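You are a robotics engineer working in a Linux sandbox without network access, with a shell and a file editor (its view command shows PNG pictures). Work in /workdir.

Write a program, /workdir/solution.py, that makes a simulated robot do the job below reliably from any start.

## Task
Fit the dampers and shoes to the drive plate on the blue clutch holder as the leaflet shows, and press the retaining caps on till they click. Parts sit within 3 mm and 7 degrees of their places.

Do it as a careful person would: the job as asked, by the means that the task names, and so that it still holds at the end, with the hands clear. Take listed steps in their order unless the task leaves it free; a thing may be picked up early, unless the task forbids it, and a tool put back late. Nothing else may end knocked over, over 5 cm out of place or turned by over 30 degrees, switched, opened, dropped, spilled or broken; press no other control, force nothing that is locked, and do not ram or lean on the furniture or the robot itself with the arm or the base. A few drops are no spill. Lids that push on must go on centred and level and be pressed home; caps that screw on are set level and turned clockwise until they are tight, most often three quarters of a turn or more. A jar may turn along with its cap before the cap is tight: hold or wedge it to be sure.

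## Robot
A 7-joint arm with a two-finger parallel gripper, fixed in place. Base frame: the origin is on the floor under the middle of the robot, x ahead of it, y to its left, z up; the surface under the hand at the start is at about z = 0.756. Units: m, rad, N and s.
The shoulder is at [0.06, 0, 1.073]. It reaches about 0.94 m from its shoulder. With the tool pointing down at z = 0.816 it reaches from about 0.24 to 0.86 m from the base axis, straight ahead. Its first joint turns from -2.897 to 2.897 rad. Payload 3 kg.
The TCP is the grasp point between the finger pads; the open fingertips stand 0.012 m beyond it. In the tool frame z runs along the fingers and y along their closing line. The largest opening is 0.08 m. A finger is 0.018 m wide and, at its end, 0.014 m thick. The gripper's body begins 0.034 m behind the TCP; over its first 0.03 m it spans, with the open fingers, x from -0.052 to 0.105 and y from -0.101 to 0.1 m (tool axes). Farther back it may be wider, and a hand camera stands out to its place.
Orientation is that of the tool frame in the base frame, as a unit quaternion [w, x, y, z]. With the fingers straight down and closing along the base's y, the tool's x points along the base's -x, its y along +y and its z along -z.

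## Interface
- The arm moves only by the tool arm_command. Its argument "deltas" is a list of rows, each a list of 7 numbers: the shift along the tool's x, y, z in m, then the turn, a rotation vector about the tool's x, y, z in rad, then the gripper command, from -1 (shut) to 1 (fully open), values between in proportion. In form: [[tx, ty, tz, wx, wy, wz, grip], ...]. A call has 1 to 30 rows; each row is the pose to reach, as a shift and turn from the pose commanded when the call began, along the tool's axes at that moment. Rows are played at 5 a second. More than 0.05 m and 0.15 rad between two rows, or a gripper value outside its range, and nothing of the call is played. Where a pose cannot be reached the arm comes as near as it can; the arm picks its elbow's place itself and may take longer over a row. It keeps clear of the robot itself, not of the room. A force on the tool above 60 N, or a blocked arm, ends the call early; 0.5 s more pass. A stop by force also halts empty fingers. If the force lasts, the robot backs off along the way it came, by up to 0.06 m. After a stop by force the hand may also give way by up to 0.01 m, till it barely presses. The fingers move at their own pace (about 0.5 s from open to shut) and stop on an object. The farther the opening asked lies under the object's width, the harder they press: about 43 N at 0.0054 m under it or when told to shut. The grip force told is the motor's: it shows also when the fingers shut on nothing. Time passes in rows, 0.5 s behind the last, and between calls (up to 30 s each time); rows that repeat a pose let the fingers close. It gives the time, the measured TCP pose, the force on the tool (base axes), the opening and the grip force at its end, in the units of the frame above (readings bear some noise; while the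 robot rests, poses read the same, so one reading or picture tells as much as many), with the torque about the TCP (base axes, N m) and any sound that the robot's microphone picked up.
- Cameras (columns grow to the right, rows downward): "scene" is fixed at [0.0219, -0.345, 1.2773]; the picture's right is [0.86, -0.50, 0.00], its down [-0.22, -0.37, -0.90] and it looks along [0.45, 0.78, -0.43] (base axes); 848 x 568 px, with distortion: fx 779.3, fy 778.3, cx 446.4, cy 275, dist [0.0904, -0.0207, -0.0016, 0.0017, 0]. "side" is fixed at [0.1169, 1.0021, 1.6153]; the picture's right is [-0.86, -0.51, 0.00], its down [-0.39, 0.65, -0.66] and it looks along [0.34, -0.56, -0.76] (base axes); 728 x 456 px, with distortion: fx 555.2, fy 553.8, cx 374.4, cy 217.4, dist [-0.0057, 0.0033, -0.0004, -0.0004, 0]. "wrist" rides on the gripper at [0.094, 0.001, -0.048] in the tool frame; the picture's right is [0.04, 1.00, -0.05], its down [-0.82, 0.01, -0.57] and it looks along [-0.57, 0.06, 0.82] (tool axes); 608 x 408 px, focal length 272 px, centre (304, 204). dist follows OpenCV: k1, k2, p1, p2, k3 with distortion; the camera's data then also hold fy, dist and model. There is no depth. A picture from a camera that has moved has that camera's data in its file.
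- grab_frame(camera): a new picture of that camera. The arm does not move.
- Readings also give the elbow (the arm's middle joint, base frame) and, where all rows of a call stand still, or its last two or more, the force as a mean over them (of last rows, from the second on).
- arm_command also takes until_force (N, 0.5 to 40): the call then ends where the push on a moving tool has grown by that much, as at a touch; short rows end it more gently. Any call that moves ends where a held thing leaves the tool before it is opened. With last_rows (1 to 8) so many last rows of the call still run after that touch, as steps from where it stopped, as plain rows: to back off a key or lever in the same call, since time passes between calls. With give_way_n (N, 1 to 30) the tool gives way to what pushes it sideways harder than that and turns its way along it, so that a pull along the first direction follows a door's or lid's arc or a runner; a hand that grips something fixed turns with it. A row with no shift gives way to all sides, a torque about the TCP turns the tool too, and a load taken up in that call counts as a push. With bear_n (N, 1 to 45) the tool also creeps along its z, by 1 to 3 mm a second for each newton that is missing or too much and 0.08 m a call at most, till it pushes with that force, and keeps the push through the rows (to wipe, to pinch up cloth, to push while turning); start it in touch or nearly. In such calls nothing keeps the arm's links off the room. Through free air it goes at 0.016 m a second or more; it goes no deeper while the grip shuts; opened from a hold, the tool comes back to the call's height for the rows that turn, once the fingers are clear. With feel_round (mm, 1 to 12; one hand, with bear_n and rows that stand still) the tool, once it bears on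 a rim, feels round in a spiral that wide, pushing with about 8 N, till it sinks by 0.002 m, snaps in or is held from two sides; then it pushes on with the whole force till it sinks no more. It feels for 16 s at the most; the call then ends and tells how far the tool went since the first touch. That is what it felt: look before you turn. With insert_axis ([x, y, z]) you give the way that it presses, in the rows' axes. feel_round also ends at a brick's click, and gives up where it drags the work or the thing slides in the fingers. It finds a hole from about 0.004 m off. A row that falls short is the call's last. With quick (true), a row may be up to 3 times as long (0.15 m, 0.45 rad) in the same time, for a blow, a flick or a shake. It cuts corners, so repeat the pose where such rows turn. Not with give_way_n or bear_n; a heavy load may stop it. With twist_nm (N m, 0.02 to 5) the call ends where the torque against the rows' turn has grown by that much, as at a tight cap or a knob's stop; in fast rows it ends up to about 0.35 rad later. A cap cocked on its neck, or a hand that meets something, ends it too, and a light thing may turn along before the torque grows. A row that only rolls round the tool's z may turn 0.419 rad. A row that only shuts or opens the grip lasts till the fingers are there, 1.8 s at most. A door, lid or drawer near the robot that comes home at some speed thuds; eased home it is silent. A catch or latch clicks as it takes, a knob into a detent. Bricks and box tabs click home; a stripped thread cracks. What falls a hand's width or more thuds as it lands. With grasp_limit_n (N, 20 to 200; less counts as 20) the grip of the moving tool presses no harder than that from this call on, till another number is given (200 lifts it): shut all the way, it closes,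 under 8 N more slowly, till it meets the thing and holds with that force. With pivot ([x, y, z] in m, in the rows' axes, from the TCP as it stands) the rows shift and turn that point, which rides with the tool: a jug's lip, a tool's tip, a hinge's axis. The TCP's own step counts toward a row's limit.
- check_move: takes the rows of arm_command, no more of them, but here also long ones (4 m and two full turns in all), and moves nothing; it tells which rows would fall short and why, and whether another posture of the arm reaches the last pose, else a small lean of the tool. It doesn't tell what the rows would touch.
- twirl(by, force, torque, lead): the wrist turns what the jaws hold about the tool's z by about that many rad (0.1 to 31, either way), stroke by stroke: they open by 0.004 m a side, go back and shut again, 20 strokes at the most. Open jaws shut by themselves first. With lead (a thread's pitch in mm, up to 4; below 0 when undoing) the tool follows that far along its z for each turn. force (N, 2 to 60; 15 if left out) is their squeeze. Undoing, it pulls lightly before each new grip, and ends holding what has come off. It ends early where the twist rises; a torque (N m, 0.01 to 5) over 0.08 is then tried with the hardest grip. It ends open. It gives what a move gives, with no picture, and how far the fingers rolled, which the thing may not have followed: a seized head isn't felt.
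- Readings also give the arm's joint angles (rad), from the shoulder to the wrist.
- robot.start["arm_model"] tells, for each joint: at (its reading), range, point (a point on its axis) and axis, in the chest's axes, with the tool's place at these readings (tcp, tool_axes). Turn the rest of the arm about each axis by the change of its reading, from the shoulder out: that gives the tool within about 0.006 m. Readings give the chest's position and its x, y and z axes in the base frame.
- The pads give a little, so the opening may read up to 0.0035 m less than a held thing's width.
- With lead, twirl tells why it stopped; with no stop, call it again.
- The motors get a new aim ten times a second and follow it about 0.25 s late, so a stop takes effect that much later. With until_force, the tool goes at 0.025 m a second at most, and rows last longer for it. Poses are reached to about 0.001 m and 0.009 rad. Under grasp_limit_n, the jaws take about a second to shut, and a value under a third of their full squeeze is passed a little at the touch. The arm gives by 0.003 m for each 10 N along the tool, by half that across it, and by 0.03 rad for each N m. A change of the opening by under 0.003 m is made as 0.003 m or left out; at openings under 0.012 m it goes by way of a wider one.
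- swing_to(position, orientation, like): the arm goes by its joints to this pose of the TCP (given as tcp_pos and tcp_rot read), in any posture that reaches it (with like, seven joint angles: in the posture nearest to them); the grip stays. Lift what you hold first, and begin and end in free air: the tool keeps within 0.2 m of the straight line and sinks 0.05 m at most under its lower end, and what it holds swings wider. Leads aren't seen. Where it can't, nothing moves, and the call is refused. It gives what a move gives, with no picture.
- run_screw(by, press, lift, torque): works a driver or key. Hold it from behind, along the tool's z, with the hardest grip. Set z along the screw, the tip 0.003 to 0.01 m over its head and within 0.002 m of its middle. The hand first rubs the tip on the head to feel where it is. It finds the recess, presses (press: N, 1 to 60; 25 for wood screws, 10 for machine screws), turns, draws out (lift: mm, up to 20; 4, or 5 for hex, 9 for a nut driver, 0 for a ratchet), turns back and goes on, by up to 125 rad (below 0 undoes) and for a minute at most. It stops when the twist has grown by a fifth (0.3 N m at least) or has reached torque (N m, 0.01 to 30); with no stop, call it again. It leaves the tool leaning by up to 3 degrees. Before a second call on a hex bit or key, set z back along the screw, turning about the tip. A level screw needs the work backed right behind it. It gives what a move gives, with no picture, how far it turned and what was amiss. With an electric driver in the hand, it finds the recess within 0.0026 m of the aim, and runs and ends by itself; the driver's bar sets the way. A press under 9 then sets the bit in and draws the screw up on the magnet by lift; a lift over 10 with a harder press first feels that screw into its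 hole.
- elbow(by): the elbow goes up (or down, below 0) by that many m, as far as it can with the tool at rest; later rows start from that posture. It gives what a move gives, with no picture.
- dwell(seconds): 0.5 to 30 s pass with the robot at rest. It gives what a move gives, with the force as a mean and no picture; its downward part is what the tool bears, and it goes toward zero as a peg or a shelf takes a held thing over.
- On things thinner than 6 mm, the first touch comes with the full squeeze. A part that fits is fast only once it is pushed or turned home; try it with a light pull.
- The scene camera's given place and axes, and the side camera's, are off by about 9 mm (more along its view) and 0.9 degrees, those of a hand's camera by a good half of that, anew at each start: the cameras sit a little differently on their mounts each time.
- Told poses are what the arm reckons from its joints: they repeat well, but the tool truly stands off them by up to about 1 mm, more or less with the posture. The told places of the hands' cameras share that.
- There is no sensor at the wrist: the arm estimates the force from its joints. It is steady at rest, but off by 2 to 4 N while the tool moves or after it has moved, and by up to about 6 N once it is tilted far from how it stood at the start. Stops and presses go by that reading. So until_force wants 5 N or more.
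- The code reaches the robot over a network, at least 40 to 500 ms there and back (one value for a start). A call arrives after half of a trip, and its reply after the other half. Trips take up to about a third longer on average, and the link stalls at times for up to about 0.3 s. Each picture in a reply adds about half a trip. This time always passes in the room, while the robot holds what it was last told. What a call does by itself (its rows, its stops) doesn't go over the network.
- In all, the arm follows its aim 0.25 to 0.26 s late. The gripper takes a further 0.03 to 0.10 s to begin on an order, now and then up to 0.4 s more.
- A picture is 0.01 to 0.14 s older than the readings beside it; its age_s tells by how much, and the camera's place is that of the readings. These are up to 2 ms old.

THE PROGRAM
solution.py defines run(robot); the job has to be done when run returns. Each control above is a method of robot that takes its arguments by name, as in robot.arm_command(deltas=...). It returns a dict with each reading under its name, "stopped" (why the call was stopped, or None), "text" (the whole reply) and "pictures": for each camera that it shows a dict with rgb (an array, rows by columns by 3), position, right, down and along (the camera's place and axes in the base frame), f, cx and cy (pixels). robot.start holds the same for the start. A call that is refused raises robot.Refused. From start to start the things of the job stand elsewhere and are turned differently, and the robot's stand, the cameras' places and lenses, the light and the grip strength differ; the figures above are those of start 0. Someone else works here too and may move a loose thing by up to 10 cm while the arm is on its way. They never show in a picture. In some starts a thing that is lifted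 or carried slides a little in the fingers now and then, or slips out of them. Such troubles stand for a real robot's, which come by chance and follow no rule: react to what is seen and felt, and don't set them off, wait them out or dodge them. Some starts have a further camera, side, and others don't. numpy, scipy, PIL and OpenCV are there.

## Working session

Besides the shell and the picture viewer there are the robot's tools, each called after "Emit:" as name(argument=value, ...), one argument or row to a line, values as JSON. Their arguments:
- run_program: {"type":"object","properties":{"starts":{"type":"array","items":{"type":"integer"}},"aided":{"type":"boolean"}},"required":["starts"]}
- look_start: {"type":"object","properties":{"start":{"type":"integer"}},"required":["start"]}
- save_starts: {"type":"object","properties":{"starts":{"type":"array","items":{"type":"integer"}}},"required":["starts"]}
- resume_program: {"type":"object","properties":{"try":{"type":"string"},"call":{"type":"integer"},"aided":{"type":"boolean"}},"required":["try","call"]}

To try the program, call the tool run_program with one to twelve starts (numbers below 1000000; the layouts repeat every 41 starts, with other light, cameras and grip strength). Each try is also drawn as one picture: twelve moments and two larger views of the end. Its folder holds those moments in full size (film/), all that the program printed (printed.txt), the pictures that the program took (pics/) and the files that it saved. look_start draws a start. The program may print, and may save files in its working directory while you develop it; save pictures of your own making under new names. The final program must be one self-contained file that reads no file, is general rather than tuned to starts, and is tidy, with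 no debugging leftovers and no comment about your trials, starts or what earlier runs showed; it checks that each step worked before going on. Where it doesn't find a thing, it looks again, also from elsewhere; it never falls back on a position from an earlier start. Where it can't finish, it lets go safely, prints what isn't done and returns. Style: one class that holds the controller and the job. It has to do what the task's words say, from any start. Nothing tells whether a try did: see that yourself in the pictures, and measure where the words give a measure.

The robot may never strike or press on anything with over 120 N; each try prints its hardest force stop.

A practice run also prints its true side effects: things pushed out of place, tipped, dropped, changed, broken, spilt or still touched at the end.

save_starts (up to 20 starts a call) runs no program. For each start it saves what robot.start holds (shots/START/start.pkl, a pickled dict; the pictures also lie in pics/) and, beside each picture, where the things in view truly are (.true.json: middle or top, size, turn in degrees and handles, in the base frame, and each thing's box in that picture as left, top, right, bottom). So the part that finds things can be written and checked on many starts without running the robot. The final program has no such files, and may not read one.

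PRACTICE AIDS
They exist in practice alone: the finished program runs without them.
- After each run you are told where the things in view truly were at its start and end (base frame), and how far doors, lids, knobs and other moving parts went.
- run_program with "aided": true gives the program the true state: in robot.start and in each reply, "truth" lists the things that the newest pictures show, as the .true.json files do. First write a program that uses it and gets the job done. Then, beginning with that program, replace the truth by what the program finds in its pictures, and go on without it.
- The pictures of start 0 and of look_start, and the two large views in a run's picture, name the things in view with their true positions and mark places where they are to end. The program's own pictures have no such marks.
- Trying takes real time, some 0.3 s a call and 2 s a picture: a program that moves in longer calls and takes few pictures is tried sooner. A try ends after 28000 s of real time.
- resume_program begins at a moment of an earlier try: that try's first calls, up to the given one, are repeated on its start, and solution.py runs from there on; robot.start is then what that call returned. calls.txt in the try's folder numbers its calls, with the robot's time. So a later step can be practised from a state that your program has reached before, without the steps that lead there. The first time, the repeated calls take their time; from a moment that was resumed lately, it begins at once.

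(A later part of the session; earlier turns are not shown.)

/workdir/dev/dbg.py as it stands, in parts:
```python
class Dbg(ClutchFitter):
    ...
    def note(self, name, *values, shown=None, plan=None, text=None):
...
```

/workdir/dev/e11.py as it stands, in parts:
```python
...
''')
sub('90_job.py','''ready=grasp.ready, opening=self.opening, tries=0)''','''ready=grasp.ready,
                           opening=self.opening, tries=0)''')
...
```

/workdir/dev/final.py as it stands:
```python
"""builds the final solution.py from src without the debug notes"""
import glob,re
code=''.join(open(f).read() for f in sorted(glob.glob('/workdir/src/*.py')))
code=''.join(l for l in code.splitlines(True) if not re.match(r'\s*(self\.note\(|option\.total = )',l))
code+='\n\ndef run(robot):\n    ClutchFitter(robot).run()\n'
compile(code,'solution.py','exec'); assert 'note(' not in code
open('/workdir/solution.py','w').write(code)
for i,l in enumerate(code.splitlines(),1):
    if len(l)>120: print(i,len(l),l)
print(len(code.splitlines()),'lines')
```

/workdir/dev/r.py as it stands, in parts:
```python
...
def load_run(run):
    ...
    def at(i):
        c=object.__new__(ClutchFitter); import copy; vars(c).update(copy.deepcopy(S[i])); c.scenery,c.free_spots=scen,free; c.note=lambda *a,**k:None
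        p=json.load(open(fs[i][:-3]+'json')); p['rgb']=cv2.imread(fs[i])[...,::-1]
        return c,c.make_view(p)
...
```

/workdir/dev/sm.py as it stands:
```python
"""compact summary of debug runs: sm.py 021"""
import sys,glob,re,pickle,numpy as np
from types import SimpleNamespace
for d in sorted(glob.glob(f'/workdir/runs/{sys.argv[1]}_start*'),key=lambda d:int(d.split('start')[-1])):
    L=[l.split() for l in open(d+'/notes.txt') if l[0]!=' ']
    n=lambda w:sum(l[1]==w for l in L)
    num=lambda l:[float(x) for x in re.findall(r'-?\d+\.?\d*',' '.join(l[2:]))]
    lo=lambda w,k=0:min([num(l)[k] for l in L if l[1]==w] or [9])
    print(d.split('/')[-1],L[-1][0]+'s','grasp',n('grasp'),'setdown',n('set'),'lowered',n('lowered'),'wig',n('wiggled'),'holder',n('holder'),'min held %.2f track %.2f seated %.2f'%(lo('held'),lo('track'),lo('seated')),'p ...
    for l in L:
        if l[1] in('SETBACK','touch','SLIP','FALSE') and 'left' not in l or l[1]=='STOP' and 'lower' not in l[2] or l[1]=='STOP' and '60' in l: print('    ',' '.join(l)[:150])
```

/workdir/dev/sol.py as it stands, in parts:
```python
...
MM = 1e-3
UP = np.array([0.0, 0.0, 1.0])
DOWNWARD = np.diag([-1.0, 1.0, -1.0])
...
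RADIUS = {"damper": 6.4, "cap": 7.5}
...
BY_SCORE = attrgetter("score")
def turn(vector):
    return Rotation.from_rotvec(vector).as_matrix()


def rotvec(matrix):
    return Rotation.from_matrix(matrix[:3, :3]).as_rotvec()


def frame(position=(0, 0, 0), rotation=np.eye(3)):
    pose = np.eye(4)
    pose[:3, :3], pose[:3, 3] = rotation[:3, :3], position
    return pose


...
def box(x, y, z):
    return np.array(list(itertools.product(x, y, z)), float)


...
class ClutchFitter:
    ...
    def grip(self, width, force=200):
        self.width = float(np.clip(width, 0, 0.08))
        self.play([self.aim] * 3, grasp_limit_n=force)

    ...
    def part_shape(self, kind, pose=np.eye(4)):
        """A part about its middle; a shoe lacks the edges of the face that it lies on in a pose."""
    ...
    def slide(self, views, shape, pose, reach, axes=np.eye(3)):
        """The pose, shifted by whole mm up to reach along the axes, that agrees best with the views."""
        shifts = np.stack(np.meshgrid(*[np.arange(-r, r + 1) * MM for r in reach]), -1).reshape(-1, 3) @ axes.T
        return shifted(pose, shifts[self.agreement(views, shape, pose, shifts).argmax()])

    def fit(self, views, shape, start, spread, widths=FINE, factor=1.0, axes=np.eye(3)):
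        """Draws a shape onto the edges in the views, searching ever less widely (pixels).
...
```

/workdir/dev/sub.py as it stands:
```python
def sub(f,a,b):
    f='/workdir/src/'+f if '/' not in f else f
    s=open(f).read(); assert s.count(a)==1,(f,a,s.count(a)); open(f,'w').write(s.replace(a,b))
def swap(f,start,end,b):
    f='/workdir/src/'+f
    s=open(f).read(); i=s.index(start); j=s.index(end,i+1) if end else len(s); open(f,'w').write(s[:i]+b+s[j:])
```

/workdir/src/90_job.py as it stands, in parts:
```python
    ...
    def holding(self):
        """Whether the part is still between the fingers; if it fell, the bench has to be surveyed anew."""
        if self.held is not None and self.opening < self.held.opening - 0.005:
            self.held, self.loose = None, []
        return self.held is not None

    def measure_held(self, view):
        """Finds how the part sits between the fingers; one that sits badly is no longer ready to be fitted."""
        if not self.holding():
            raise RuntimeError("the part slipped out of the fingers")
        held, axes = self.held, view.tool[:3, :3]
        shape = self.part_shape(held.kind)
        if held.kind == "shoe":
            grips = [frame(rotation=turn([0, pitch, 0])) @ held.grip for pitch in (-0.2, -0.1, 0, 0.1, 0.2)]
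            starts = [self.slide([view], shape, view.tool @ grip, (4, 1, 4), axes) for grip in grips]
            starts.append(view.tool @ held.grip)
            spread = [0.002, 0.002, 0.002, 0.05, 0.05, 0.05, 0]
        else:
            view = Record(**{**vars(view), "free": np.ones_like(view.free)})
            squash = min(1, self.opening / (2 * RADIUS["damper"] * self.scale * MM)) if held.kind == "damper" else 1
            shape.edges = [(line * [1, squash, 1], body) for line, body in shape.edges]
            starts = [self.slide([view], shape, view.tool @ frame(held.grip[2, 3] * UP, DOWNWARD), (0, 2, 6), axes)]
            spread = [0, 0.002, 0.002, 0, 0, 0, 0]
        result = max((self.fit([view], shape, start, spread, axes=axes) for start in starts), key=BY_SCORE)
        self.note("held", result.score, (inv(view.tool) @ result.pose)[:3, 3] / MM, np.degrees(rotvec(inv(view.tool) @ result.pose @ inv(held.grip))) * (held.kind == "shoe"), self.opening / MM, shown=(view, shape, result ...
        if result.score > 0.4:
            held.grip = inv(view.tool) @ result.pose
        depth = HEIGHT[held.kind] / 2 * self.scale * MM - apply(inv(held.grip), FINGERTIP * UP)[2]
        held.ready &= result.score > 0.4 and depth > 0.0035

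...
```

```bash
cd /workdir/dev && python - <<'EOF'
from sub import *
sub('90_job.py','''            grips = [frame(rotation=turn([0, pitch, 0])) @ held.grip for pitch in (-0.2, -0.1, 0, 0.1, 0.2)]
''','''            grips = [frame(slid, turn([0, pitch, 0])) @ held.grip for pitch in (-0.2, -0.1, 0, 0.1, 0.2)
                     for slid in box((-0.004, 0, 0.004), [0], (0, 0.004, 0.008))]
''')
sub('90_job.py','view.tool @ grip, (4, 1, 4), axes)','view.tool @ grip, (2, 1, 3), axes)')
EOF
cat > q22.py <<'EOF'
from r import *
import re, os, copy
from multiprocessing import Pool
np.set_printoptions(precision=1,suppress=True)
D=[d for d in sorted(glob.glob('/workdir/runs/0[234]*')) if os.path.exists(d+'/states.pkl') and d.split('/')[-1][:3]>='029']
def one(d):
    run=d.split('/')[-1]; at=load_run(run); out=[]
    for l in open(d+'/notes.txt'):
        m=re.match(r'\d+ held ([\d.]+) \[(.*?)\] \[.*?\] ([\d.]+).*#(\d+)',l)
        if not m or float(m[3])<20: continue
        c,v=at(int(m[4]))
        if c.held is None: continue
        got=[]; c.note=lambda n,*a,**k: got.append(a); t=time.process_time(); c.measure_held(v); t=time.process_time()-t
        out.append((run,int(m[4]),float(m[1]),np.array(m[2].split(),float),round(got[0][0],2),got[0][1],got[0][2],t))
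    return out
with Pool(2) as P: R=sum(P.map(one,D),[])
for r in R:
    if norm(r[3]-r[5])>.7 or r[4]<r[2]-.03 or r[4]<.7: print(*r[:7])
print(len(R),np.mean([r[7] for r in R]))
EOF
time python q22.py
```

```text
029_start28 119 0.57 [-5.4  6.9 10.1] 0.9 [-11.3   6.9  12.5] [-0.6  2.3 -1.4]
029_start28 120 0.61 [-5.4  7.   9.8] 0.92 [-11.2   6.9  12.4] [-0.8 -0.2 -1.6]
029_start28 121 0.58 [-4.3  7.   9.6] 0.75 [-5.9  7.   9.9] [-2.1  3.2  0.1]
029_start28 122 0.57 [-8.   6.4 12.9] 0.66 [-1.5  5.2  8.1] [-1.8  4.9  2.2]
030_start12 57 0.82 [-9.4  6.6 13.6] 0.83 [-10.8   6.6  14.5] [-0.5 -0.5 -0.7]
030_start25 57 0.67 [0.1 4.1 9.2] 0.68 [-0.2  4.1  9.3] [ 0.2 -0.1 -0.7]
030_start26 59 0.88 [1.8 4.7 7.9] 0.88 [1.1 4.7 8.5] [ 0.1 -0.2  0.3]
030_start39 60 0.85 [-4.9  5.   6.7] 0.85 [-4.1  5.   6.2] [ 0.1  0.3 -0.1]
030_start39 62 0.84 [-4.1  5.1  6.3] 0.84 [-5.   5.1  6.7] [ 0.1 -0.3  0.1]
031_start123 52 0.86 [ 0.7  4.4 13.5] 0.86 [-0.1  4.4 14.1] [-0.4 -0.4  0.4]
031_start123 58 0.61 [ 2.1  4.9 13.5] 0.8 [ 1.8  4.6 14.3] [-0.1 -0.2  1.6]
031_start139 44 0.83 [-11.   -5.6   8.8] 0.83 [-10.1  -5.6   8.4] [1.1 0.  0.1]
031_start139 45 0.81 [-10.8  -5.5   8.7] 0.82 [-11.5  -5.5   9.1] [-0.2 -0.2 -0.1]
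031_start141 50 0.66 [5.  4.4 8.1] 0.66 [3.8 4.5 8.7] [-0.5 -0.1 -2.4]
038_start304 43 0.77 [0.7 4.3 6.5] 0.78 [0.1 4.3 6.9] [ 0.1  0.3 -0. ]
038_start304 58 0.85 [12.5  6.   5.6] 0.86 [10.9  6.3  7. ] [-1.3 -1.6  1.1]
038_start304 59 0.86 [12.4  6.   5.6] 0.87 [11.4  6.2  6.5] [-0.6 -0.9  0.7]
038_start305 45 0.83 [1.  4.4 7.4] 0.83 [0.2 4.3 7.9] [ 0.8 -0.2  0.1]
038_start305 53 0.82 [0.9 4.4 8.2] 0.82 [0.3 4.3 8.6] [-0.  -0.3  0. ]
038_start306 68 0.69 [0.7 4.7 6.7] 0.81 [1.9 4.8 6.2] [-0.9  0.8  2.3]
038_start307 64 0.78 [6.  4.7 7.8] 0.8 [5.3 5.  8.4] [ 0.3  5.7 -0.3]
038_start307 71 0.85 [-1.4  5.3 11.9] 0.88 [-3.2  4.9 13.1] [1.5 0.9 0.8]
038_start307 72 0.85 [-2.5  5.  12.6] 0.86 [-3.6  4.5 13.8] [ 0.5 -0.7  1. ]
038_start307 79 0.9 [1.2 4.8 6.9] 0.9 [0.6 4.8 7.2] [-0.4 -0.2  0.2]
038_start308 49 0.83 [0.8 4.7 6.3] 0.83 [0.2 4.7 6.7] [-1.1 -0.   0.5]
038_start308 56 0.85 [-5.4  4.7 13.1] 0.86 [-4.6  4.7 12.6] [ 1.4  0.5 -0.1]
038_start308 65 0.79 [0.4 4.6 8.8] 0.8 [-0.4  4.6  9.3] [-0.  -0.2  0.3]
039_start310 57 0.69 [0.1 4.6 9.7] 0.69 [0.1 4.6 9.7] [-0.7  0.2 -2.5]
039_start314 43 0.66 [10.9 -6.5  7.1] 0.66 [10.9 -6.5  7.1] [ 0.4 -0.4 -0.3]
039_start315 44 0.64 [14.9  7.2 11.6] 0.84 [13.6  6.9 12.2] [-1.1 -0.7 -0.5]
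039_start315 54 0.36 [ 3.   5.3 11.1] 0.82 [ 2.5  4.9 14.5] [ 0.8 -0.1  3.8]
039_start317 51 0.58 [ 9.2  4.7 10.3] 0.88 [ 3.7  4.4 12.6] [-0.2 -0.4 -1.9]
039_start317 52 0.56 [ 8.8  4.7 10.4] 0.89 [ 4.   4.4 12.3] [ 0.1 -0.7 -1.5]
039_start317 53 0.52 [ 8.1  4.7 10.2] 0.69 [ 6.   4.5 11. ] [-0.4 10.8 -0.3]
039_start317 63 0.68 [ 6.8  4.6 10.8] 0.88 [ 4.6  4.4 11.7] [ 0.3 -0.4 -2.2]
039_start317 70 0.88 [-9.9  5.8  6.8] 0.88 [-10.6   5.7   7.1] [-0.5 -0.6  0.5]
039_start320 44 0.75 [ 1.1  4.9 13. ] 0.83 [-0.1  4.8 13.6] [ 0.5 -0.1 -0.7]
039_start320 59 0.87 [-4.9  5.2  7.8] 0.88 [-5.8  5.1  8.3] [ 0.  -0.2  0.3]
039_start321 149 0.72 [-0.   4.5  7.2] 0.73 [-0.6  4.5  7.6] [-0.3 -0.2  0.3]
039_start321 154 0.82 [-3.9 -4.4  7.3] 0.82 [-4.8 -4.4  7.7] [ 0.5 -0.2 -0.3]
459 1.2153819153594767
real	5m25.817s
user	9m29.204s
sys	0m1.774s
```

```bash
cd /workdir/dev && python - <<'EOF'
from sub import *
swap('90_job.py','    def measure_held(self, view):','        if result.score > 0.4:\n            held.grip','''    def match_held_shoe(self, view):
        """Seeks the held shoe near where it was and, failing that, wherever it may have slid to."""
        shape, axes, results = self.part_shape("shoe"), view.tool[:3, :3], []
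        farther = box(np.linspace(-0.008, 0.008, 5), [0], (0, 0.004, 0.008))
        for shifts, reach in (([0 * UP], (4, 1, 4)), (farther, (2, 1, 3))):
            starts = [view.tool @ frame(shift, turn([0, pitch, 0])) @ self.held.grip
                      for shift in shifts for pitch in (-0.2, -0.1, 0, 0.1, 0.2)]
            starts = [self.slide([view], shape, start, reach, axes) for start in starts] + [view.tool @ self.held.grip]
            results += [self.fit([view], shape, start, [0.002] * 3 + [0.05] * 3 + [0], axes=axes) for start in starts]
            if max(map(BY_SCORE, results)) > 0.76:
                break
        return max(results, key=BY_SCORE)

    def match_held_small(self, view):
        """Seeks a cap, or a damper that the grip has squashed, along the pads' groove."""
        held, axes = self.held, view.tool[:3, :3]
        view, shape = Record(**{**vars(view), "free": np.ones_like(view.free)}), self.part_shape(held.kind)
        squash = min(1, self.opening / (2 * RADIUS["damper"] * self.scale * MM)) if held.kind == "damper" else 1
        shape.edges = [(line * [1, squash, 1], body) for line, body in shape.edges]
        start = self.slide([view], shape, view.tool @ frame(held.grip[2, 3] * UP, DOWNWARD), (0, 2, 6), axes)
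        return self.fit([view], shape, start, [0, 0.002, 0.002, 0, 0, 0, 0], axes=axes)

    def measure_held(self, view):
        """Finds how the part sits between the fingers; one that sits badly is no longer ready to be fitted."""
        if not self.holding():
            raise RuntimeError("the part slipped out of the fingers")
        held = self.held
        result = self.match_held_shoe(view) if held.kind == "shoe" else self.match_held_small(view)
        self.note("held", result.score, (inv(view.tool) @ result.pose)[:3, 3] / MM, np.degrees(rotvec(inv(view.tool) @ result.pose @ inv(held.grip))) * (held.kind == "shoe"), self.opening / MM, shown=(view, self.part_shape(held.kind), result.pose))
''')
EOF
sed -i "s/>='029'\]/>='039']/" q22.py; python q22.py; cd ..; python dev/final.py; dev/mk.sh dev/dbg.py
```

```text
039_start310 57 0.69 [0.1 4.6 9.7] 0.69 [0.1 4.6 9.7] [-0.7  0.2 -2.5]
039_start314 43 0.66 [10.9 -6.5  7.1] 0.66 [10.9 -6.5  7.1] [ 0.4 -0.4 -0.3]
039_start315 44 0.64 [14.9  7.2 11.6] 0.84 [13.6  6.9 12.2] [-1.1 -0.7 -0.5]
039_start315 54 0.36 [ 3.   5.3 11.1] 0.82 [ 2.5  4.9 14.5] [ 0.8 -0.1  3.8]
039_start317 51 0.58 [ 9.2  4.7 10.3] 0.88 [ 3.7  4.4 12.6] [-0.2 -0.4 -1.9]
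039_start317 52 0.56 [ 8.8  4.7 10.4] 0.89 [ 3.8  4.4 12.4] [ 0.  -0.8 -1.4]
039_start317 53 0.52 [ 8.1  4.7 10.2] 0.82 [ 4.2  4.4 11.9] [-0.  10.5 -0.6]
039_start317 63 0.68 [ 6.8  4.6 10.8] 0.88 [ 4.6  4.4 11.7] [ 0.3 -0.4 -2.2]
039_start320 44 0.75 [ 1.1  4.9 13. ] 0.83 [-0.1  4.8 13.6] [ 0.5 -0.1 -0.7]
039_start321 149 0.72 [-0.   4.5  7.2] 0.73 [-0.6  4.5  7.6] [-0.3 -0.2  0.3]
114 0.4022627788245614
1559 lines
```

Emit:
run_program(
  starts=[322,323,324,325,326,327,328,329,330,331,332,333],
)

```text
start 322: the program ran to its end; ended at 644 s after 376 calls; force stops 0; side effects: none; picture: runs/040_start322/film.png
truly, at the start (base frame, m): clutch holder middle [0.312, 0.552, 0.791], turned -129.0 degrees; rubber damper middle [0.528, 0.447, 0.774], turned 169.0 degrees; clutch shoe middle [0.148, 0.551, 0.776], turned -45.0 degrees; rubber damper middle [0.439, 0.538, 0.764], turned 53.0 degrees; clutch shoe middle [0.231, 0.626, 0.776], turned 131.0 degrees; rubber damper middle [0.525, 0.419, 0.774], turned -41.0 degrees; clutch shoe middle [0.169, 0.762, 0.776], turned -63.0 degrees; retaining cap middle [0.411, 0.455, 0.773], turned 65.0 degrees; retaining cap middle [0.499, 0.444, 0.773], turned -140.0 degrees; retaining cap middle [0.465, 0.406, 0.773], turned -142.0 degrees; shoe board middle [0.177, 0.646, 0.763], turned -29.0 degrees; damper board middle [0.471, 0.441, 0.762], turned -34.0 degrees
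truly, at the end (base frame, m): clutch holder middle [0.311, 0.552, 0.791], turned -129.0 degrees; rubber damper middle [0.313, 0.51, 0.805], turned -170.0 degrees; clutch shoe middle [0.295, 0.521, 0.806], turned -158.0 degrees; rubber damper middle [0.346, 0.575, 0.805], turned -57.0 degrees; clutch shoe middle [0.346, 0.554, 0.806], turned -38.0 degrees; rubber damper middle [0.273, 0.571, 0.805], turned 55.0 degrees; clutch shoe middle [0.292, 0.582, 0.806], turned 82.0 degrees; retaining cap middle [0.347, 0.524, 0.82], turned 44.0 degrees; retaining cap middle [0.318, 0.597, 0.82], turned -119.0 degrees; retaining cap middle [0.269, 0.536, 0.82], turned -122.0 degrees; damper board middle [0.471, 0.441, 0.762], turned -34.0 degrees; shoe board middle [0.177, 0.646, 0.763], turned -29.0 degrees
All dampers, shoes and caps are fitted.

start 323: the program ran to its end; ended at 599 s after 385 calls; force stops 0; side effects: none; picture: runs/040_start323/film.png
truly, at the start (base frame, m): clutch holder middle [0.333, 0.59, 0.783], turned 123.0 degrees; rubber damper middle [0.44, 0.548, 0.768], turned -9.0 degrees; clutch shoe middle [0.123, 0.609, 0.769], turned -112.0 degrees; rubber damper middle [0.483, 0.499, 0.768], turned -140.0 degrees; clutch shoe middle [0.175, 0.684, 0.769], turned 17.0 degrees; rubber damper middle [0.451, 0.532, 0.768], turned 74.0 degrees; clutch shoe middle [0.249, 0.771, 0.769], turned 125.0 degrees; retaining cap middle [0.388, 0.506, 0.758], turned 9.0 degrees; retaining cap middle [0.49, 0.435, 0.768], turned -53.0 degrees; retaining cap middle [0.445, 0.404, 0.768], turned 119.0 degrees; damper board middle [0.472, 0.475, 0.758], turned -6.0 degrees
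truly, at the end (base frame, m): clutch holder middle [0.332, 0.589, 0.783], turned 123.0 degrees; rubber damper middle [0.342, 0.554, 0.794], turned -57.0 degrees; clutch shoe middle [0.309, 0.611, 0.795], turned 92.0 degrees; rubber damper middle [0.296, 0.599, 0.794], turned -67.0 degrees; clutch shoe middle [0.324, 0.559, 0.795], turned -147.0 degrees; rubber damper middle [0.358, 0.615, 0.794], turned 52.0 degrees; clutch shoe middle [0.362, 0.597, 0.795], turned -26.0 degrees; retaining cap middle [0.33, 0.629, 0.808], turned 97.0 degrees; retaining cap middle [0.368, 0.571, 0.808], turned -38.0 degrees; retaining cap middle [0.299, 0.567, 0.808], turned 123.0 degrees; damper board middle [0.472, 0.475, 0.758], turned -6.0 degrees; shoe board middle [0.196, 0.693, 0.758], turned -43.0 degrees
All dampers, shoes and caps are fitted.

start 324: the program ran to its end; ended at 546 s after 353 calls; force stops 0; side effects: none; picture: runs/040_start324/film.png
truly, at the start (base frame, m): clutch holder middle [0.226, 0.637, 0.785], turned -11.0 degrees; rubber damper middle [0.381, 0.521, 0.771], turned 98.0 degrees; clutch shoe middle [0.086, 0.651, 0.773], turned -124.0 degrees; rubber damper middle [0.399, 0.646, 0.771], turned 2.0 degrees; clutch shoe middle [0.089, 0.717, 0.773], turned -58.0 degrees; rubber damper middle [0.328, 0.542, 0.771], turned 42.0 degrees; clutch shoe middle [0.105, 0.816, 0.773], turned -121.0 degrees; retaining cap middle [0.435, 0.569, 0.77], turned -68.0 degrees; retaining cap middle [0.461, 0.593, 0.77], turned 133.0 degrees; retaining cap middle [0.383, 0.445, 0.76], turned -163.0 degrees; shoe board middle [0.1, 0.733, 0.76], turned -7.0 degrees
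truly, at the end (base frame, m): clutch holder middle [0.227, 0.639, 0.785], turned -11.0 degrees; rubber damper middle [0.194, 0.657, 0.797], turned 141.0 degrees; clutch shoe middle [0.211, 0.611, 0.798], turned -161.0 degrees; rubber damper middle [0.227, 0.601, 0.797], turned 4.0 degrees; clutch shoe middle [0.258, 0.639, 0.798], turned -41.0 degrees; rubber damper middle [0.259, 0.658, 0.797], turned -20.0 degrees; clutch shoe middle [0.21, 0.666, 0.798], turned 78.0 degrees; retaining cap middle [0.235, 0.679, 0.811], turned -48.0 degrees; retaining cap middle [0.188, 0.625, 0.811], turned 157.0 degrees; retaining cap middle [0.258, 0.612, 0.811], turned -136.0 degrees; damper board middle [0.397, 0.564, 0.76], turned -27.0 degrees
All dampers, shoes and caps are fitted.

start 325: the program ran to its end; ended at 500 s after 349 calls; force stops 0; side effects: none; picture: runs/040_start325/film.png
truly, at the start (base frame, m): clutch holder middle [0.433, 0.384, 0.804], turned -59.0 degrees; rubber damper middle [0.554, 0.295, 0.776], turned 76.0 degrees; clutch shoe middle [0.309, 0.5, 0.787], turned -141.0 degrees; rubber damper middle [0.596, 0.269, 0.787], turned -157.0 degrees; clutch shoe middle [0.371, 0.545, 0.787], turned 0.0 degrees; rubber damper middle [0.666, 0.213, 0.776], turned 94.0 degrees; clutch shoe middle [0.402, 0.609, 0.787], turned -31.0 degrees; retaining cap middle [0.499, 0.156, 0.786], turned -104.0 degrees; retaining cap middle [0.575, 0.212, 0.786], turned 56.0 degrees; retaining cap middle [0.539, 0.162, 0.786], turned -140.0 degrees; damper board middle [0.565, 0.19, 0.775], turned -64.0 degrees; broken clip middle [0.629, 0.441, 0.771], turned -77.0 degrees
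truly, at the end (base frame, m): clutch holder middle [0.432, 0.384, 0.804], turned -59.0 degrees; rubber damper middle [0.401, 0.354, 0.817], turned 69.0 degrees; clutch shoe middle [0.398, 0.375, 0.818], turned 152.0 degrees; rubber damper middle [0.473, 0.371, 0.817], turned -68.0 degrees; clutch shoe middle [0.457, 0.357, 0.818], turned -89.0 degrees; rubber damper middle [0.423, 0.425, 0.817], turned 134.0 degrees; clutch shoe middle [0.443, 0.418, 0.818], turned 32.0 degrees; retaining cap middle [0.433, 0.337, 0.833], turned -73.0 degrees; retaining cap middle [0.392, 0.406, 0.833], turned 78.0 degrees; retaining cap middle [0.472, 0.407, 0.833], turned -109.0 degrees; shoe board middle [0.364, 0.551, 0.774], turned -43.0 degrees; damper board middle [0.565, 0.19, 0.775], turned -64.0 degrees
All dampers, shoes and caps are fitted.

start 326: the program ran to its end; ended at 772 s after 406 calls; force stops 0; side effects: none; picture: runs/040_start326/film.png
truly, at the start (base frame, m): clutch holder middle [0.408, 0.463, 0.787], turned 145.0 degrees; rubber damper middle [0.424, 0.301, 0.771], turned -150.0 degrees; clutch shoe middle [0.284, 0.551, 0.771], turned 119.0 degrees; rubber damper middle [0.5, 0.305, 0.771], turned -27.0 degrees; clutch shoe middle [0.25, 0.691, 0.773], turned 60.0 degrees; rubber damper middle [0.566, 0.335, 0.771], turned 41.0 degrees; clutch shoe middle [0.378, 0.775, 0.773], turned 115.0 degrees; retaining cap middle [0.457, 0.332, 0.77], turned 29.0 degrees; retaining cap middle [0.494, 0.355, 0.77], turned -87.0 degrees; retaining cap middle [0.459, 0.381, 0.77], turned 137.0 degrees; shoe board middle [0.332, 0.677, 0.761], turned -43.0 degrees
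truly, at the end (base frame, m): clutch holder middle [0.406, 0.463, 0.787], turned 145.0 degrees; rubber damper middle [0.367, 0.458, 0.799], turned 154.0 degrees; clutch shoe middle [0.376, 0.476, 0.8], turned 114.0 degrees; rubber damper middle [0.43, 0.432, 0.799], turned 25.0 degrees; clutch shoe middle [0.433, 0.483, 0.8], turned -5.0 degrees; rubber damper middle [0.422, 0.499, 0.799], turned 46.0 degrees; clutch shoe middle [0.411, 0.43, 0.8], turned -125.0 degrees; retaining cap middle [0.382, 0.428, 0.813], turned 45.0 degrees; retaining cap middle [0.389, 0.501, 0.813], turned -72.0 degrees; retaining cap middle [0.449, 0.459, 0.813], turned 107.0 degrees; damper board middle [0.49, 0.342, 0.76], turned -52.0 degrees
Setback: the damper is no longer where it was.
All dampers, shoes and caps are fitted.

start 327: the program ran to its end; ended at 624 s after 375 calls; force stops 0; side effects: none; picture: runs/040_start327/film.png
truly, at the start (base frame, m): clutch holder middle [0.535, 0.429, 0.785], turned 129.0 degrees; rubber damper middle [0.566, 0.212, 0.771], turned 100.0 degrees; clutch shoe middle [0.494, 0.593, 0.771], turned 114.0 degrees; rubber damper middle [0.565, 0.341, 0.761], turned -50.0 degrees; clutch shoe middle [0.45, 0.511, 0.771], turned 94.0 degrees; rubber damper middle [0.558, 0.172, 0.761], turned 12.0 degrees; clutch shoe middle [0.459, 0.684, 0.771], turned -172.0 degrees; retaining cap middle [0.528, 0.157, 0.76], turned 84.0 degrees; retaining cap middle [0.632, 0.316, 0.77], turned -105.0 degrees; retaining cap middle [0.637, 0.285, 0.77], turned 95.0 degrees; shoe board middle [0.424, 0.568, 0.759], turned -52.0 degrees
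truly, at the end (base frame, m): clutch holder middle [0.533, 0.429, 0.785], turned 129.0 degrees; rubber damper middle [0.495, 0.434, 0.797], turned 37.0 degrees; clutch shoe middle [0.528, 0.397, 0.798], turned -140.0 degrees; rubber damper middle [0.547, 0.393, 0.797], turned -73.0 degrees; clutch shoe middle [0.563, 0.44, 0.798], turned -20.0 degrees; rubber damper middle [0.557, 0.458, 0.797], turned 35.0 degrees; clutch shoe middle [0.508, 0.448, 0.798], turned 100.0 degrees; retaining cap middle [0.501, 0.403, 0.811], turned 81.0 degrees; retaining cap middle [0.526, 0.469, 0.811], turned -92.0 degrees; retaining cap middle [0.571, 0.414, 0.811], turned 87.0 degrees; damper board middle [0.589, 0.25, 0.76], turned -78.0 degrees; shoe board middle [0.424, 0.568, 0.759], turned -52.0 degrees
All dampers, shoes and caps are fitted.

start 328: the program ran to its end; ended at 514 s after 342 calls; force stops 0; side effects: none; picture: runs/040_start328/film.png
truly, at the start (base frame, m): clutch holder middle [0.424, 0.302, 0.788], turned -172.0 degrees; rubber damper middle [0.434, 0.124, 0.773], turned 129.0 degrees; clutch shoe middle [0.34, 0.517, 0.774], turned -133.0 degrees; rubber damper middle [0.403, 0.172, 0.773], turned -38.0 degrees; clutch shoe middle [0.428, 0.512, 0.774], turned -25.0 degrees; rubber damper middle [0.477, 0.105, 0.773], turned 145.0 degrees; clutch shoe middle [0.548, 0.45, 0.764], turned -46.0 degrees; retaining cap middle [0.511, 0.096, 0.772], turned 33.0 degrees; retaining cap middle [0.557, 0.128, 0.772], turned -115.0 degrees; retaining cap middle [0.592, 0.127, 0.762], turned -138.0 degrees; damper board middle [0.483, 0.151, 0.762], turned -77.0 degrees; broken clip middle [0.603, 0.35, 0.758], turned -93.0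 degrees
truly, at the end (base frame, m): clutch holder middle [0.423, 0.303, 0.788], turned -172.0 degrees; rubber damper middle [0.462, 0.297, 0.8], turned 72.0 degrees; clutch shoe middle [0.429, 0.335, 0.801], turned 38.0 degrees; rubber damper middle [0.41, 0.34, 0.8], turned 3.0 degrees; clutch shoe middle [0.448, 0.282, 0.801], turned -81.0 degrees; rubber damper middle [0.398, 0.273, 0.8], turned 155.0 degrees; clutch shoe middle [0.392, 0.292, 0.801], turned 158.0 degrees; retaining cap middle [0.429, 0.261, 0.814], turned 62.0 degrees; retaining cap middle [0.384, 0.319, 0.814], turned -90.0 degrees; retaining cap middle [0.457, 0.329, 0.814], turned -112.0 degrees; damper board middle [0.483, 0.151, 0.762], turned -77.0 degrees; shoe board middle [0.416, 0.51, 0.762], turned -84.0 degrees; broken clip middle [0.603, 0.35, 0.758], turned -93.0 degrees
All dampers, shoes and caps are fitted.

start 329: the program ran to its end; ended at 531 s after 349 calls; force stops 0; side effects: none; picture: runs/040_start329/film.png
truly, at the start (base frame, m): clutch holder middle [0.337, 0.614, 0.798], turned -153.0 degrees; rubber damper middle [0.502, 0.398, 0.773], turned -83.0 degrees; clutch shoe middle [0.133, 0.694, 0.785], turned -16.0 degrees; rubber damper middle [0.524, 0.484, 0.773], turned 94.0 degrees; clutch shoe middle [0.215, 0.743, 0.785], turned 164.0 degrees; rubber damper middle [0.275, 0.558, 0.773], turned -179.0 degrees; clutch shoe middle [0.256, 0.768, 0.785], turned -19.0 degrees; retaining cap middle [0.354, 0.489, 0.782], turned 127.0 degrees; retaining cap middle [0.469, 0.478, 0.782], turned -112.0 degrees; retaining cap middle [0.389, 0.458, 0.782], turned -95.0 degrees; damper board middle [0.437, 0.514, 0.771], turned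 -35.0 degrees
truly, at the end (base frame, m): clutch holder middle [0.335, 0.613, 0.798], turned -153.0 degrees; rubber damper middle [0.321, 0.576, 0.811], turned -85.0 degrees; clutch shoe middle [0.33, 0.647, 0.812], turned 56.0 degrees; rubber damper middle [0.31, 0.645, 0.811], turned 170.0 degrees; clutch shoe middle [0.309, 0.592, 0.812], turned 176.0 degrees; rubber damper middle [0.375, 0.62, 0.811], turned 110.0 degrees; clutch shoe middle [0.367, 0.601, 0.812], turned -63.0 degrees; retaining cap middle [0.359, 0.649, 0.825], turned 141.0 degrees; retaining cap middle [0.355, 0.575, 0.825], turned -102.0 degrees; retaining cap middle [0.292, 0.616, 0.825], turned -81.0 degrees; damper board middle [0.437, 0.514, 0.771], turned -35.0 degrees
All dampers, shoes and caps are fitted.

start 330: the program ran to its end; ended at 575 s after 355 calls; force stops 0; side effects: none; picture: runs/040_start330/film.png
truly, at the start (base frame, m): clutch holder middle [0.367, 0.501, 0.799], turned 128.0 degrees; rubber damper middle [0.523, 0.461, 0.781], turned -19.0 degrees; clutch shoe middle [0.239, 0.606, 0.783], turned 78.0 degrees; rubber damper middle [0.526, 0.528, 0.771], turned 69.0 degrees; clutch shoe middle [0.312, 0.68, 0.783], turned 129.0 degrees; rubber damper middle [0.561, 0.413, 0.781], turned -21.0 degrees; clutch shoe middle [0.316, 0.773, 0.783], turned -168.0 degrees; retaining cap middle [0.456, 0.386, 0.78], turned -143.0 degrees; retaining cap middle [0.545, 0.514, 0.78], turned -68.0 degrees; retaining cap middle [0.49, 0.505, 0.77], turned 146.0 degrees; damper board middle [0.525, 0.426, 0.769], turned -54.0 degrees
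truly, at the end (base frame, m): clutch holder middle [0.366, 0.501, 0.799], turned 128.0 degrees; rubber damper middle [0.38, 0.46, 0.812], turned 5.0 degrees; clutch shoe middle [0.359, 0.465, 0.813], turned -142.0 degrees; rubber damper middle [0.323, 0.509, 0.812], turned 68.0 degrees; clutch shoe middle [0.4, 0.513, 0.813], turned -22.0 degrees; rubber damper middle [0.394, 0.534, 0.812], turned -37.0 degrees; clutch shoe middle [0.338, 0.524, 0.813], turned 98.0 degrees; retaining cap middle [0.36, 0.547, 0.828], turned -150.0 degrees; retaining cap middle [0.329, 0.472, 0.828], turned -61.0 degrees; retaining cap middle [0.409, 0.483, 0.828], turned -119.0 degrees; damper board middle [0.525, 0.426, 0.769], turned -54.0 degrees
All dampers, shoes and caps are fitted.

start 331: the program ran to its end; ended at 1090 s after 568 calls; force stops 0; side effects: none; picture: runs/040_start331/film.png
truly, at the start (base frame, m): clutch holder middle [0.482, 0.499, 0.791], turned -42.0 degrees; rubber damper middle [0.648, 0.332, 0.766], turned 37.0 degrees; clutch shoe middle [0.334, 0.595, 0.778], turned 36.0 degrees; rubber damper middle [0.473, 0.333, 0.777], turned -67.0 degrees; clutch shoe middle [0.374, 0.661, 0.778], turned 90.0 degrees; rubber damper middle [0.584, 0.431, 0.777], turned -174.0 degrees; clutch shoe middle [0.422, 0.719, 0.778], turned -160.0 degrees; retaining cap middle [0.56, 0.415, 0.776], turned -117.0 degrees; retaining cap middle [0.561, 0.327, 0.776], turned 19.0 degrees; retaining cap middle [0.605, 0.344, 0.776], turned -63.0 degrees
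truly, at the end (base frame, m): clutch holder middle [0.483, 0.502, 0.791], turned -42.0 degrees; rubber damper middle [0.522, 0.502, 0.803], turned 126.0 degrees; clutch shoe middle [0.484, 0.536, 0.804], turned 47.0 degrees; rubber damper middle [0.463, 0.469, 0.803], turned -74.0 degrees; clutch shoe middle [0.512, 0.485, 0.804], turned -73.0 degrees; rubber damper middle [0.464, 0.536, 0.803], turned -138.0 degrees; clutch shoe middle [0.454, 0.486, 0.804], turned 167.0 degrees; retaining cap middle [0.443, 0.511, 0.817], turned -83.0 degrees; retaining cap middle [0.511, 0.533, 0.817], turned 35.0 degrees; retaining cap middle [0.496, 0.462, 0.817], turned -51.0 degrees; damper board middle [0.54, 0.359, 0.765], turned -68.0 degrees
Setback: the part slipped out of the fingers.
Setback: the part slipped out of the fingers.
Setback: the part slipped out of the fingers.
All dampers, shoes and caps are fitted.

start 332: the program ran to its end; ended at 583 s after 344 calls; force stops 0; side effects: none; picture: runs/040_start332/film.png
truly, at the start (base frame, m): clutch holder middle [0.247, 0.446, 0.788], turned 179.0 degrees; rubber damper middle [0.419, 0.395, 0.761], turned 85.0 degrees; clutch shoe middle [0.219, 0.708, 0.773], turned 133.0 degrees; rubber damper middle [0.37, 0.222, 0.771], turned -101.0 degrees; clutch shoe middle [0.141, 0.626, 0.773], turned -62.0 degrees; rubber damper middle [0.391, 0.272, 0.771], turned 179.0 degrees; clutch shoe middle [0.231, 0.64, 0.773], turned 41.0 degrees; retaining cap middle [0.282, 0.337, 0.76], turned 11.0 degrees; retaining cap middle [0.335, 0.264, 0.77], turned -72.0 degrees; retaining cap middle [0.389, 0.35, 0.77], turned 40.0 degrees; shoe board middle [0.142, 0.65, 0.76], turned -59.0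 degrees
truly, at the end (base frame, m): clutch holder middle [0.246, 0.446, 0.788], turned 179.0 degrees; rubber damper middle [0.286, 0.432, 0.801], turned 153.0 degrees; clutch shoe middle [0.258, 0.48, 0.802], turned 29.0 degrees; rubber damper middle [0.238, 0.488, 0.801], turned -63.0 degrees; clutch shoe middle [0.27, 0.419, 0.802], turned -91.0 degrees; rubber damper middle [0.214, 0.418, 0.801], turned 168.0 degrees; clutch shoe middle [0.211, 0.439, 0.802], turned 149.0 degrees; retaining cap middle [0.207, 0.469, 0.817], turned -6.0 degrees; retaining cap middle [0.245, 0.401, 0.817], turned -56.0 degrees; retaining cap middle [0.285, 0.468, 0.817], turned 49.0 degrees; damper board middle [0.369, 0.293, 0.76], turned -50.0 degrees; broken clip middle [0.473, 0.511, 0.756], turned -11.0 degrees; shoe board middle [0.142, 0.65, 0.76], turned -59.0 degrees
All dampers, shoes and caps are fitted.

start 333: the program ran to its end; ended at 519 s after 367 calls; force stops 0; side effects: none; picture: runs/040_start333/film.png
truly, at the start (base frame, m): clutch holder middle [0.247, 0.524, 0.794], turned -162.0 degrees; rubber damper middle [0.489, 0.57, 0.777], turned -165.0 degrees; clutch shoe middle [0.096, 0.488, 0.778], turned -156.0 degrees; rubber damper middle [0.43, 0.631, 0.777], turned 109.0 degrees; clutch shoe middle [0.027, 0.676, 0.778], turned -44.0 degrees; rubber damper middle [0.365, 0.529, 0.767], turned 36.0 degrees; clutch shoe middle [0.128, 0.688, 0.775], turned -19.0 degrees; retaining cap middle [0.442, 0.554, 0.776], turned 140.0 degrees; retaining cap middle [0.469, 0.573, 0.776], turned -136.0 degrees; retaining cap middle [0.443, 0.664, 0.776], turned -131.0 degrees; shoe board middle [0.054, 0.591, 0.765], turned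 2.0 degrees
truly, at the end (base frame, m): clutch holder middle [0.246, 0.524, 0.794], turned -160.0 degrees; rubber damper middle [0.226, 0.487, 0.807], turned -101.0 degrees; clutch shoe middle [0.277, 0.507, 0.808], turned -70.0 degrees; rubber damper middle [0.288, 0.525, 0.807], turned -175.0 degrees; clutch shoe middle [0.215, 0.505, 0.808], turned 169.0 degrees; rubber damper middle [0.224, 0.559, 0.807], turned 74.0 degrees; clutch shoe middle [0.245, 0.559, 0.808], turned 50.0 degrees; retaining cap middle [0.261, 0.481, 0.822], turned 148.0 degrees; retaining cap middle [0.275, 0.558, 0.822], turned -127.0 degrees; retaining cap middle [0.201, 0.532, 0.822], turned -113.0 degrees; shoe board middle [0.054, 0.591, 0.765], turned 2.0 degrees
All dampers, shoes and caps are fitted.
```

```bash
cd /workdir; python dev/sm.py 040 | cut -c1-125; python dev/final.py; cp solution.py dev/final_041.py; cp -r src dev/src_041; grep -nE "note|truth|open\(|pickle|imwrite|print\(|start [0-9]|trial" solution.py; python -m pyflakes solution.py 2>&1 | head; diff dev/final_032.py solution.py | grep -c '^[<>]'; tail -5 solution.py
```

```text
040_start322 637s grasp 10 setdown 1 lowered 10 wig 1 holder 1 min held 0.70 track 0.66 seated 0.42 press [('T', 16), ('T', 1
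040_start323 592s grasp 9 setdown 0 lowered 13 wig 4 holder 1 min held 0.56 track 0.64 seated 0.47 press [('T', 11), ('T', 17
040_start324 540s grasp 9 setdown 0 lowered 12 wig 3 holder 1 min held 0.59 track 0.62 seated 0.40 press [('T', 18), ('T', 10
040_start325 494s grasp 9 setdown 0 lowered 11 wig 2 holder 1 min held 0.62 track 0.62 seated 0.41 press [('T', 14), ('T', 15
040_start326 765s grasp 10 setdown 0 lowered 13 wig 4 holder 1 min held 0.58 track 0.67 seated 0.33 press [('T', 16), ('T', 2
     119 SETBACK the damper is no longer where it was
040_start327 617s grasp 10 setdown 1 lowered 12 wig 3 holder 1 min held 0.52 track 0.68 seated 0.45 press [('T', 9), ('T', 6)
040_start328 508s grasp 9 setdown 0 lowered 11 wig 2 holder 1 min held 0.51 track 0.70 seated 0.48 press [('T', 10), ('T', 8)
040_start329 524s grasp 9 setdown 0 lowered 11 wig 2 holder 1 min held 0.55 track 0.69 seated 0.47 press [('T', 13), ('T', 15
040_start330 569s grasp 9 setdown 0 lowered 11 wig 2 holder 1 min held 0.68 track 0.71 seated 0.44 press [('T', 25), ('T', 16
040_start331 1084s grasp 14 setdown 2 lowered 14 wig 5 holder 2 min held 0.58 track 0.55 seated 0.42 press [('T', 10), ('T', 
     126 SLIP damper from holder 145 height 115
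     126 SETBACK the part slipped out of the fingers
     267 SLIP damper from holder 146 height 115
     267 SETBACK the part slipped out of the fingers
     470 SLIP damper from holder 227 height 115
     470 SETBACK the part slipped out of the fingers
040_start332 577s grasp 9 setdown 0 lowered 11 wig 2 holder 1 min held 0.60 track 0.67 seated 0.48 press [('T', 1), ('T', 12)
040_start333 514s grasp 9 setdown 0 lowered 12 wig 3 holder 1 min held 0.50 track 0.68 seated 0.44 press [('T', 32), ('T', 26
1559 lines
1530:            print(f"Setback: {setback}.")
1555:        print(f"Not done: {', '.join(missing)} not fitted." if missing else "All dampers, shoes and caps are fitted.")
python3.13: No module named pyflakes
62
        print(f"Not done: {', '.join(missing)} not fitted." if missing else "All dampers, shoes and caps are fitted.")


def run(robot):
    ClutchFitter(robot).run()
```

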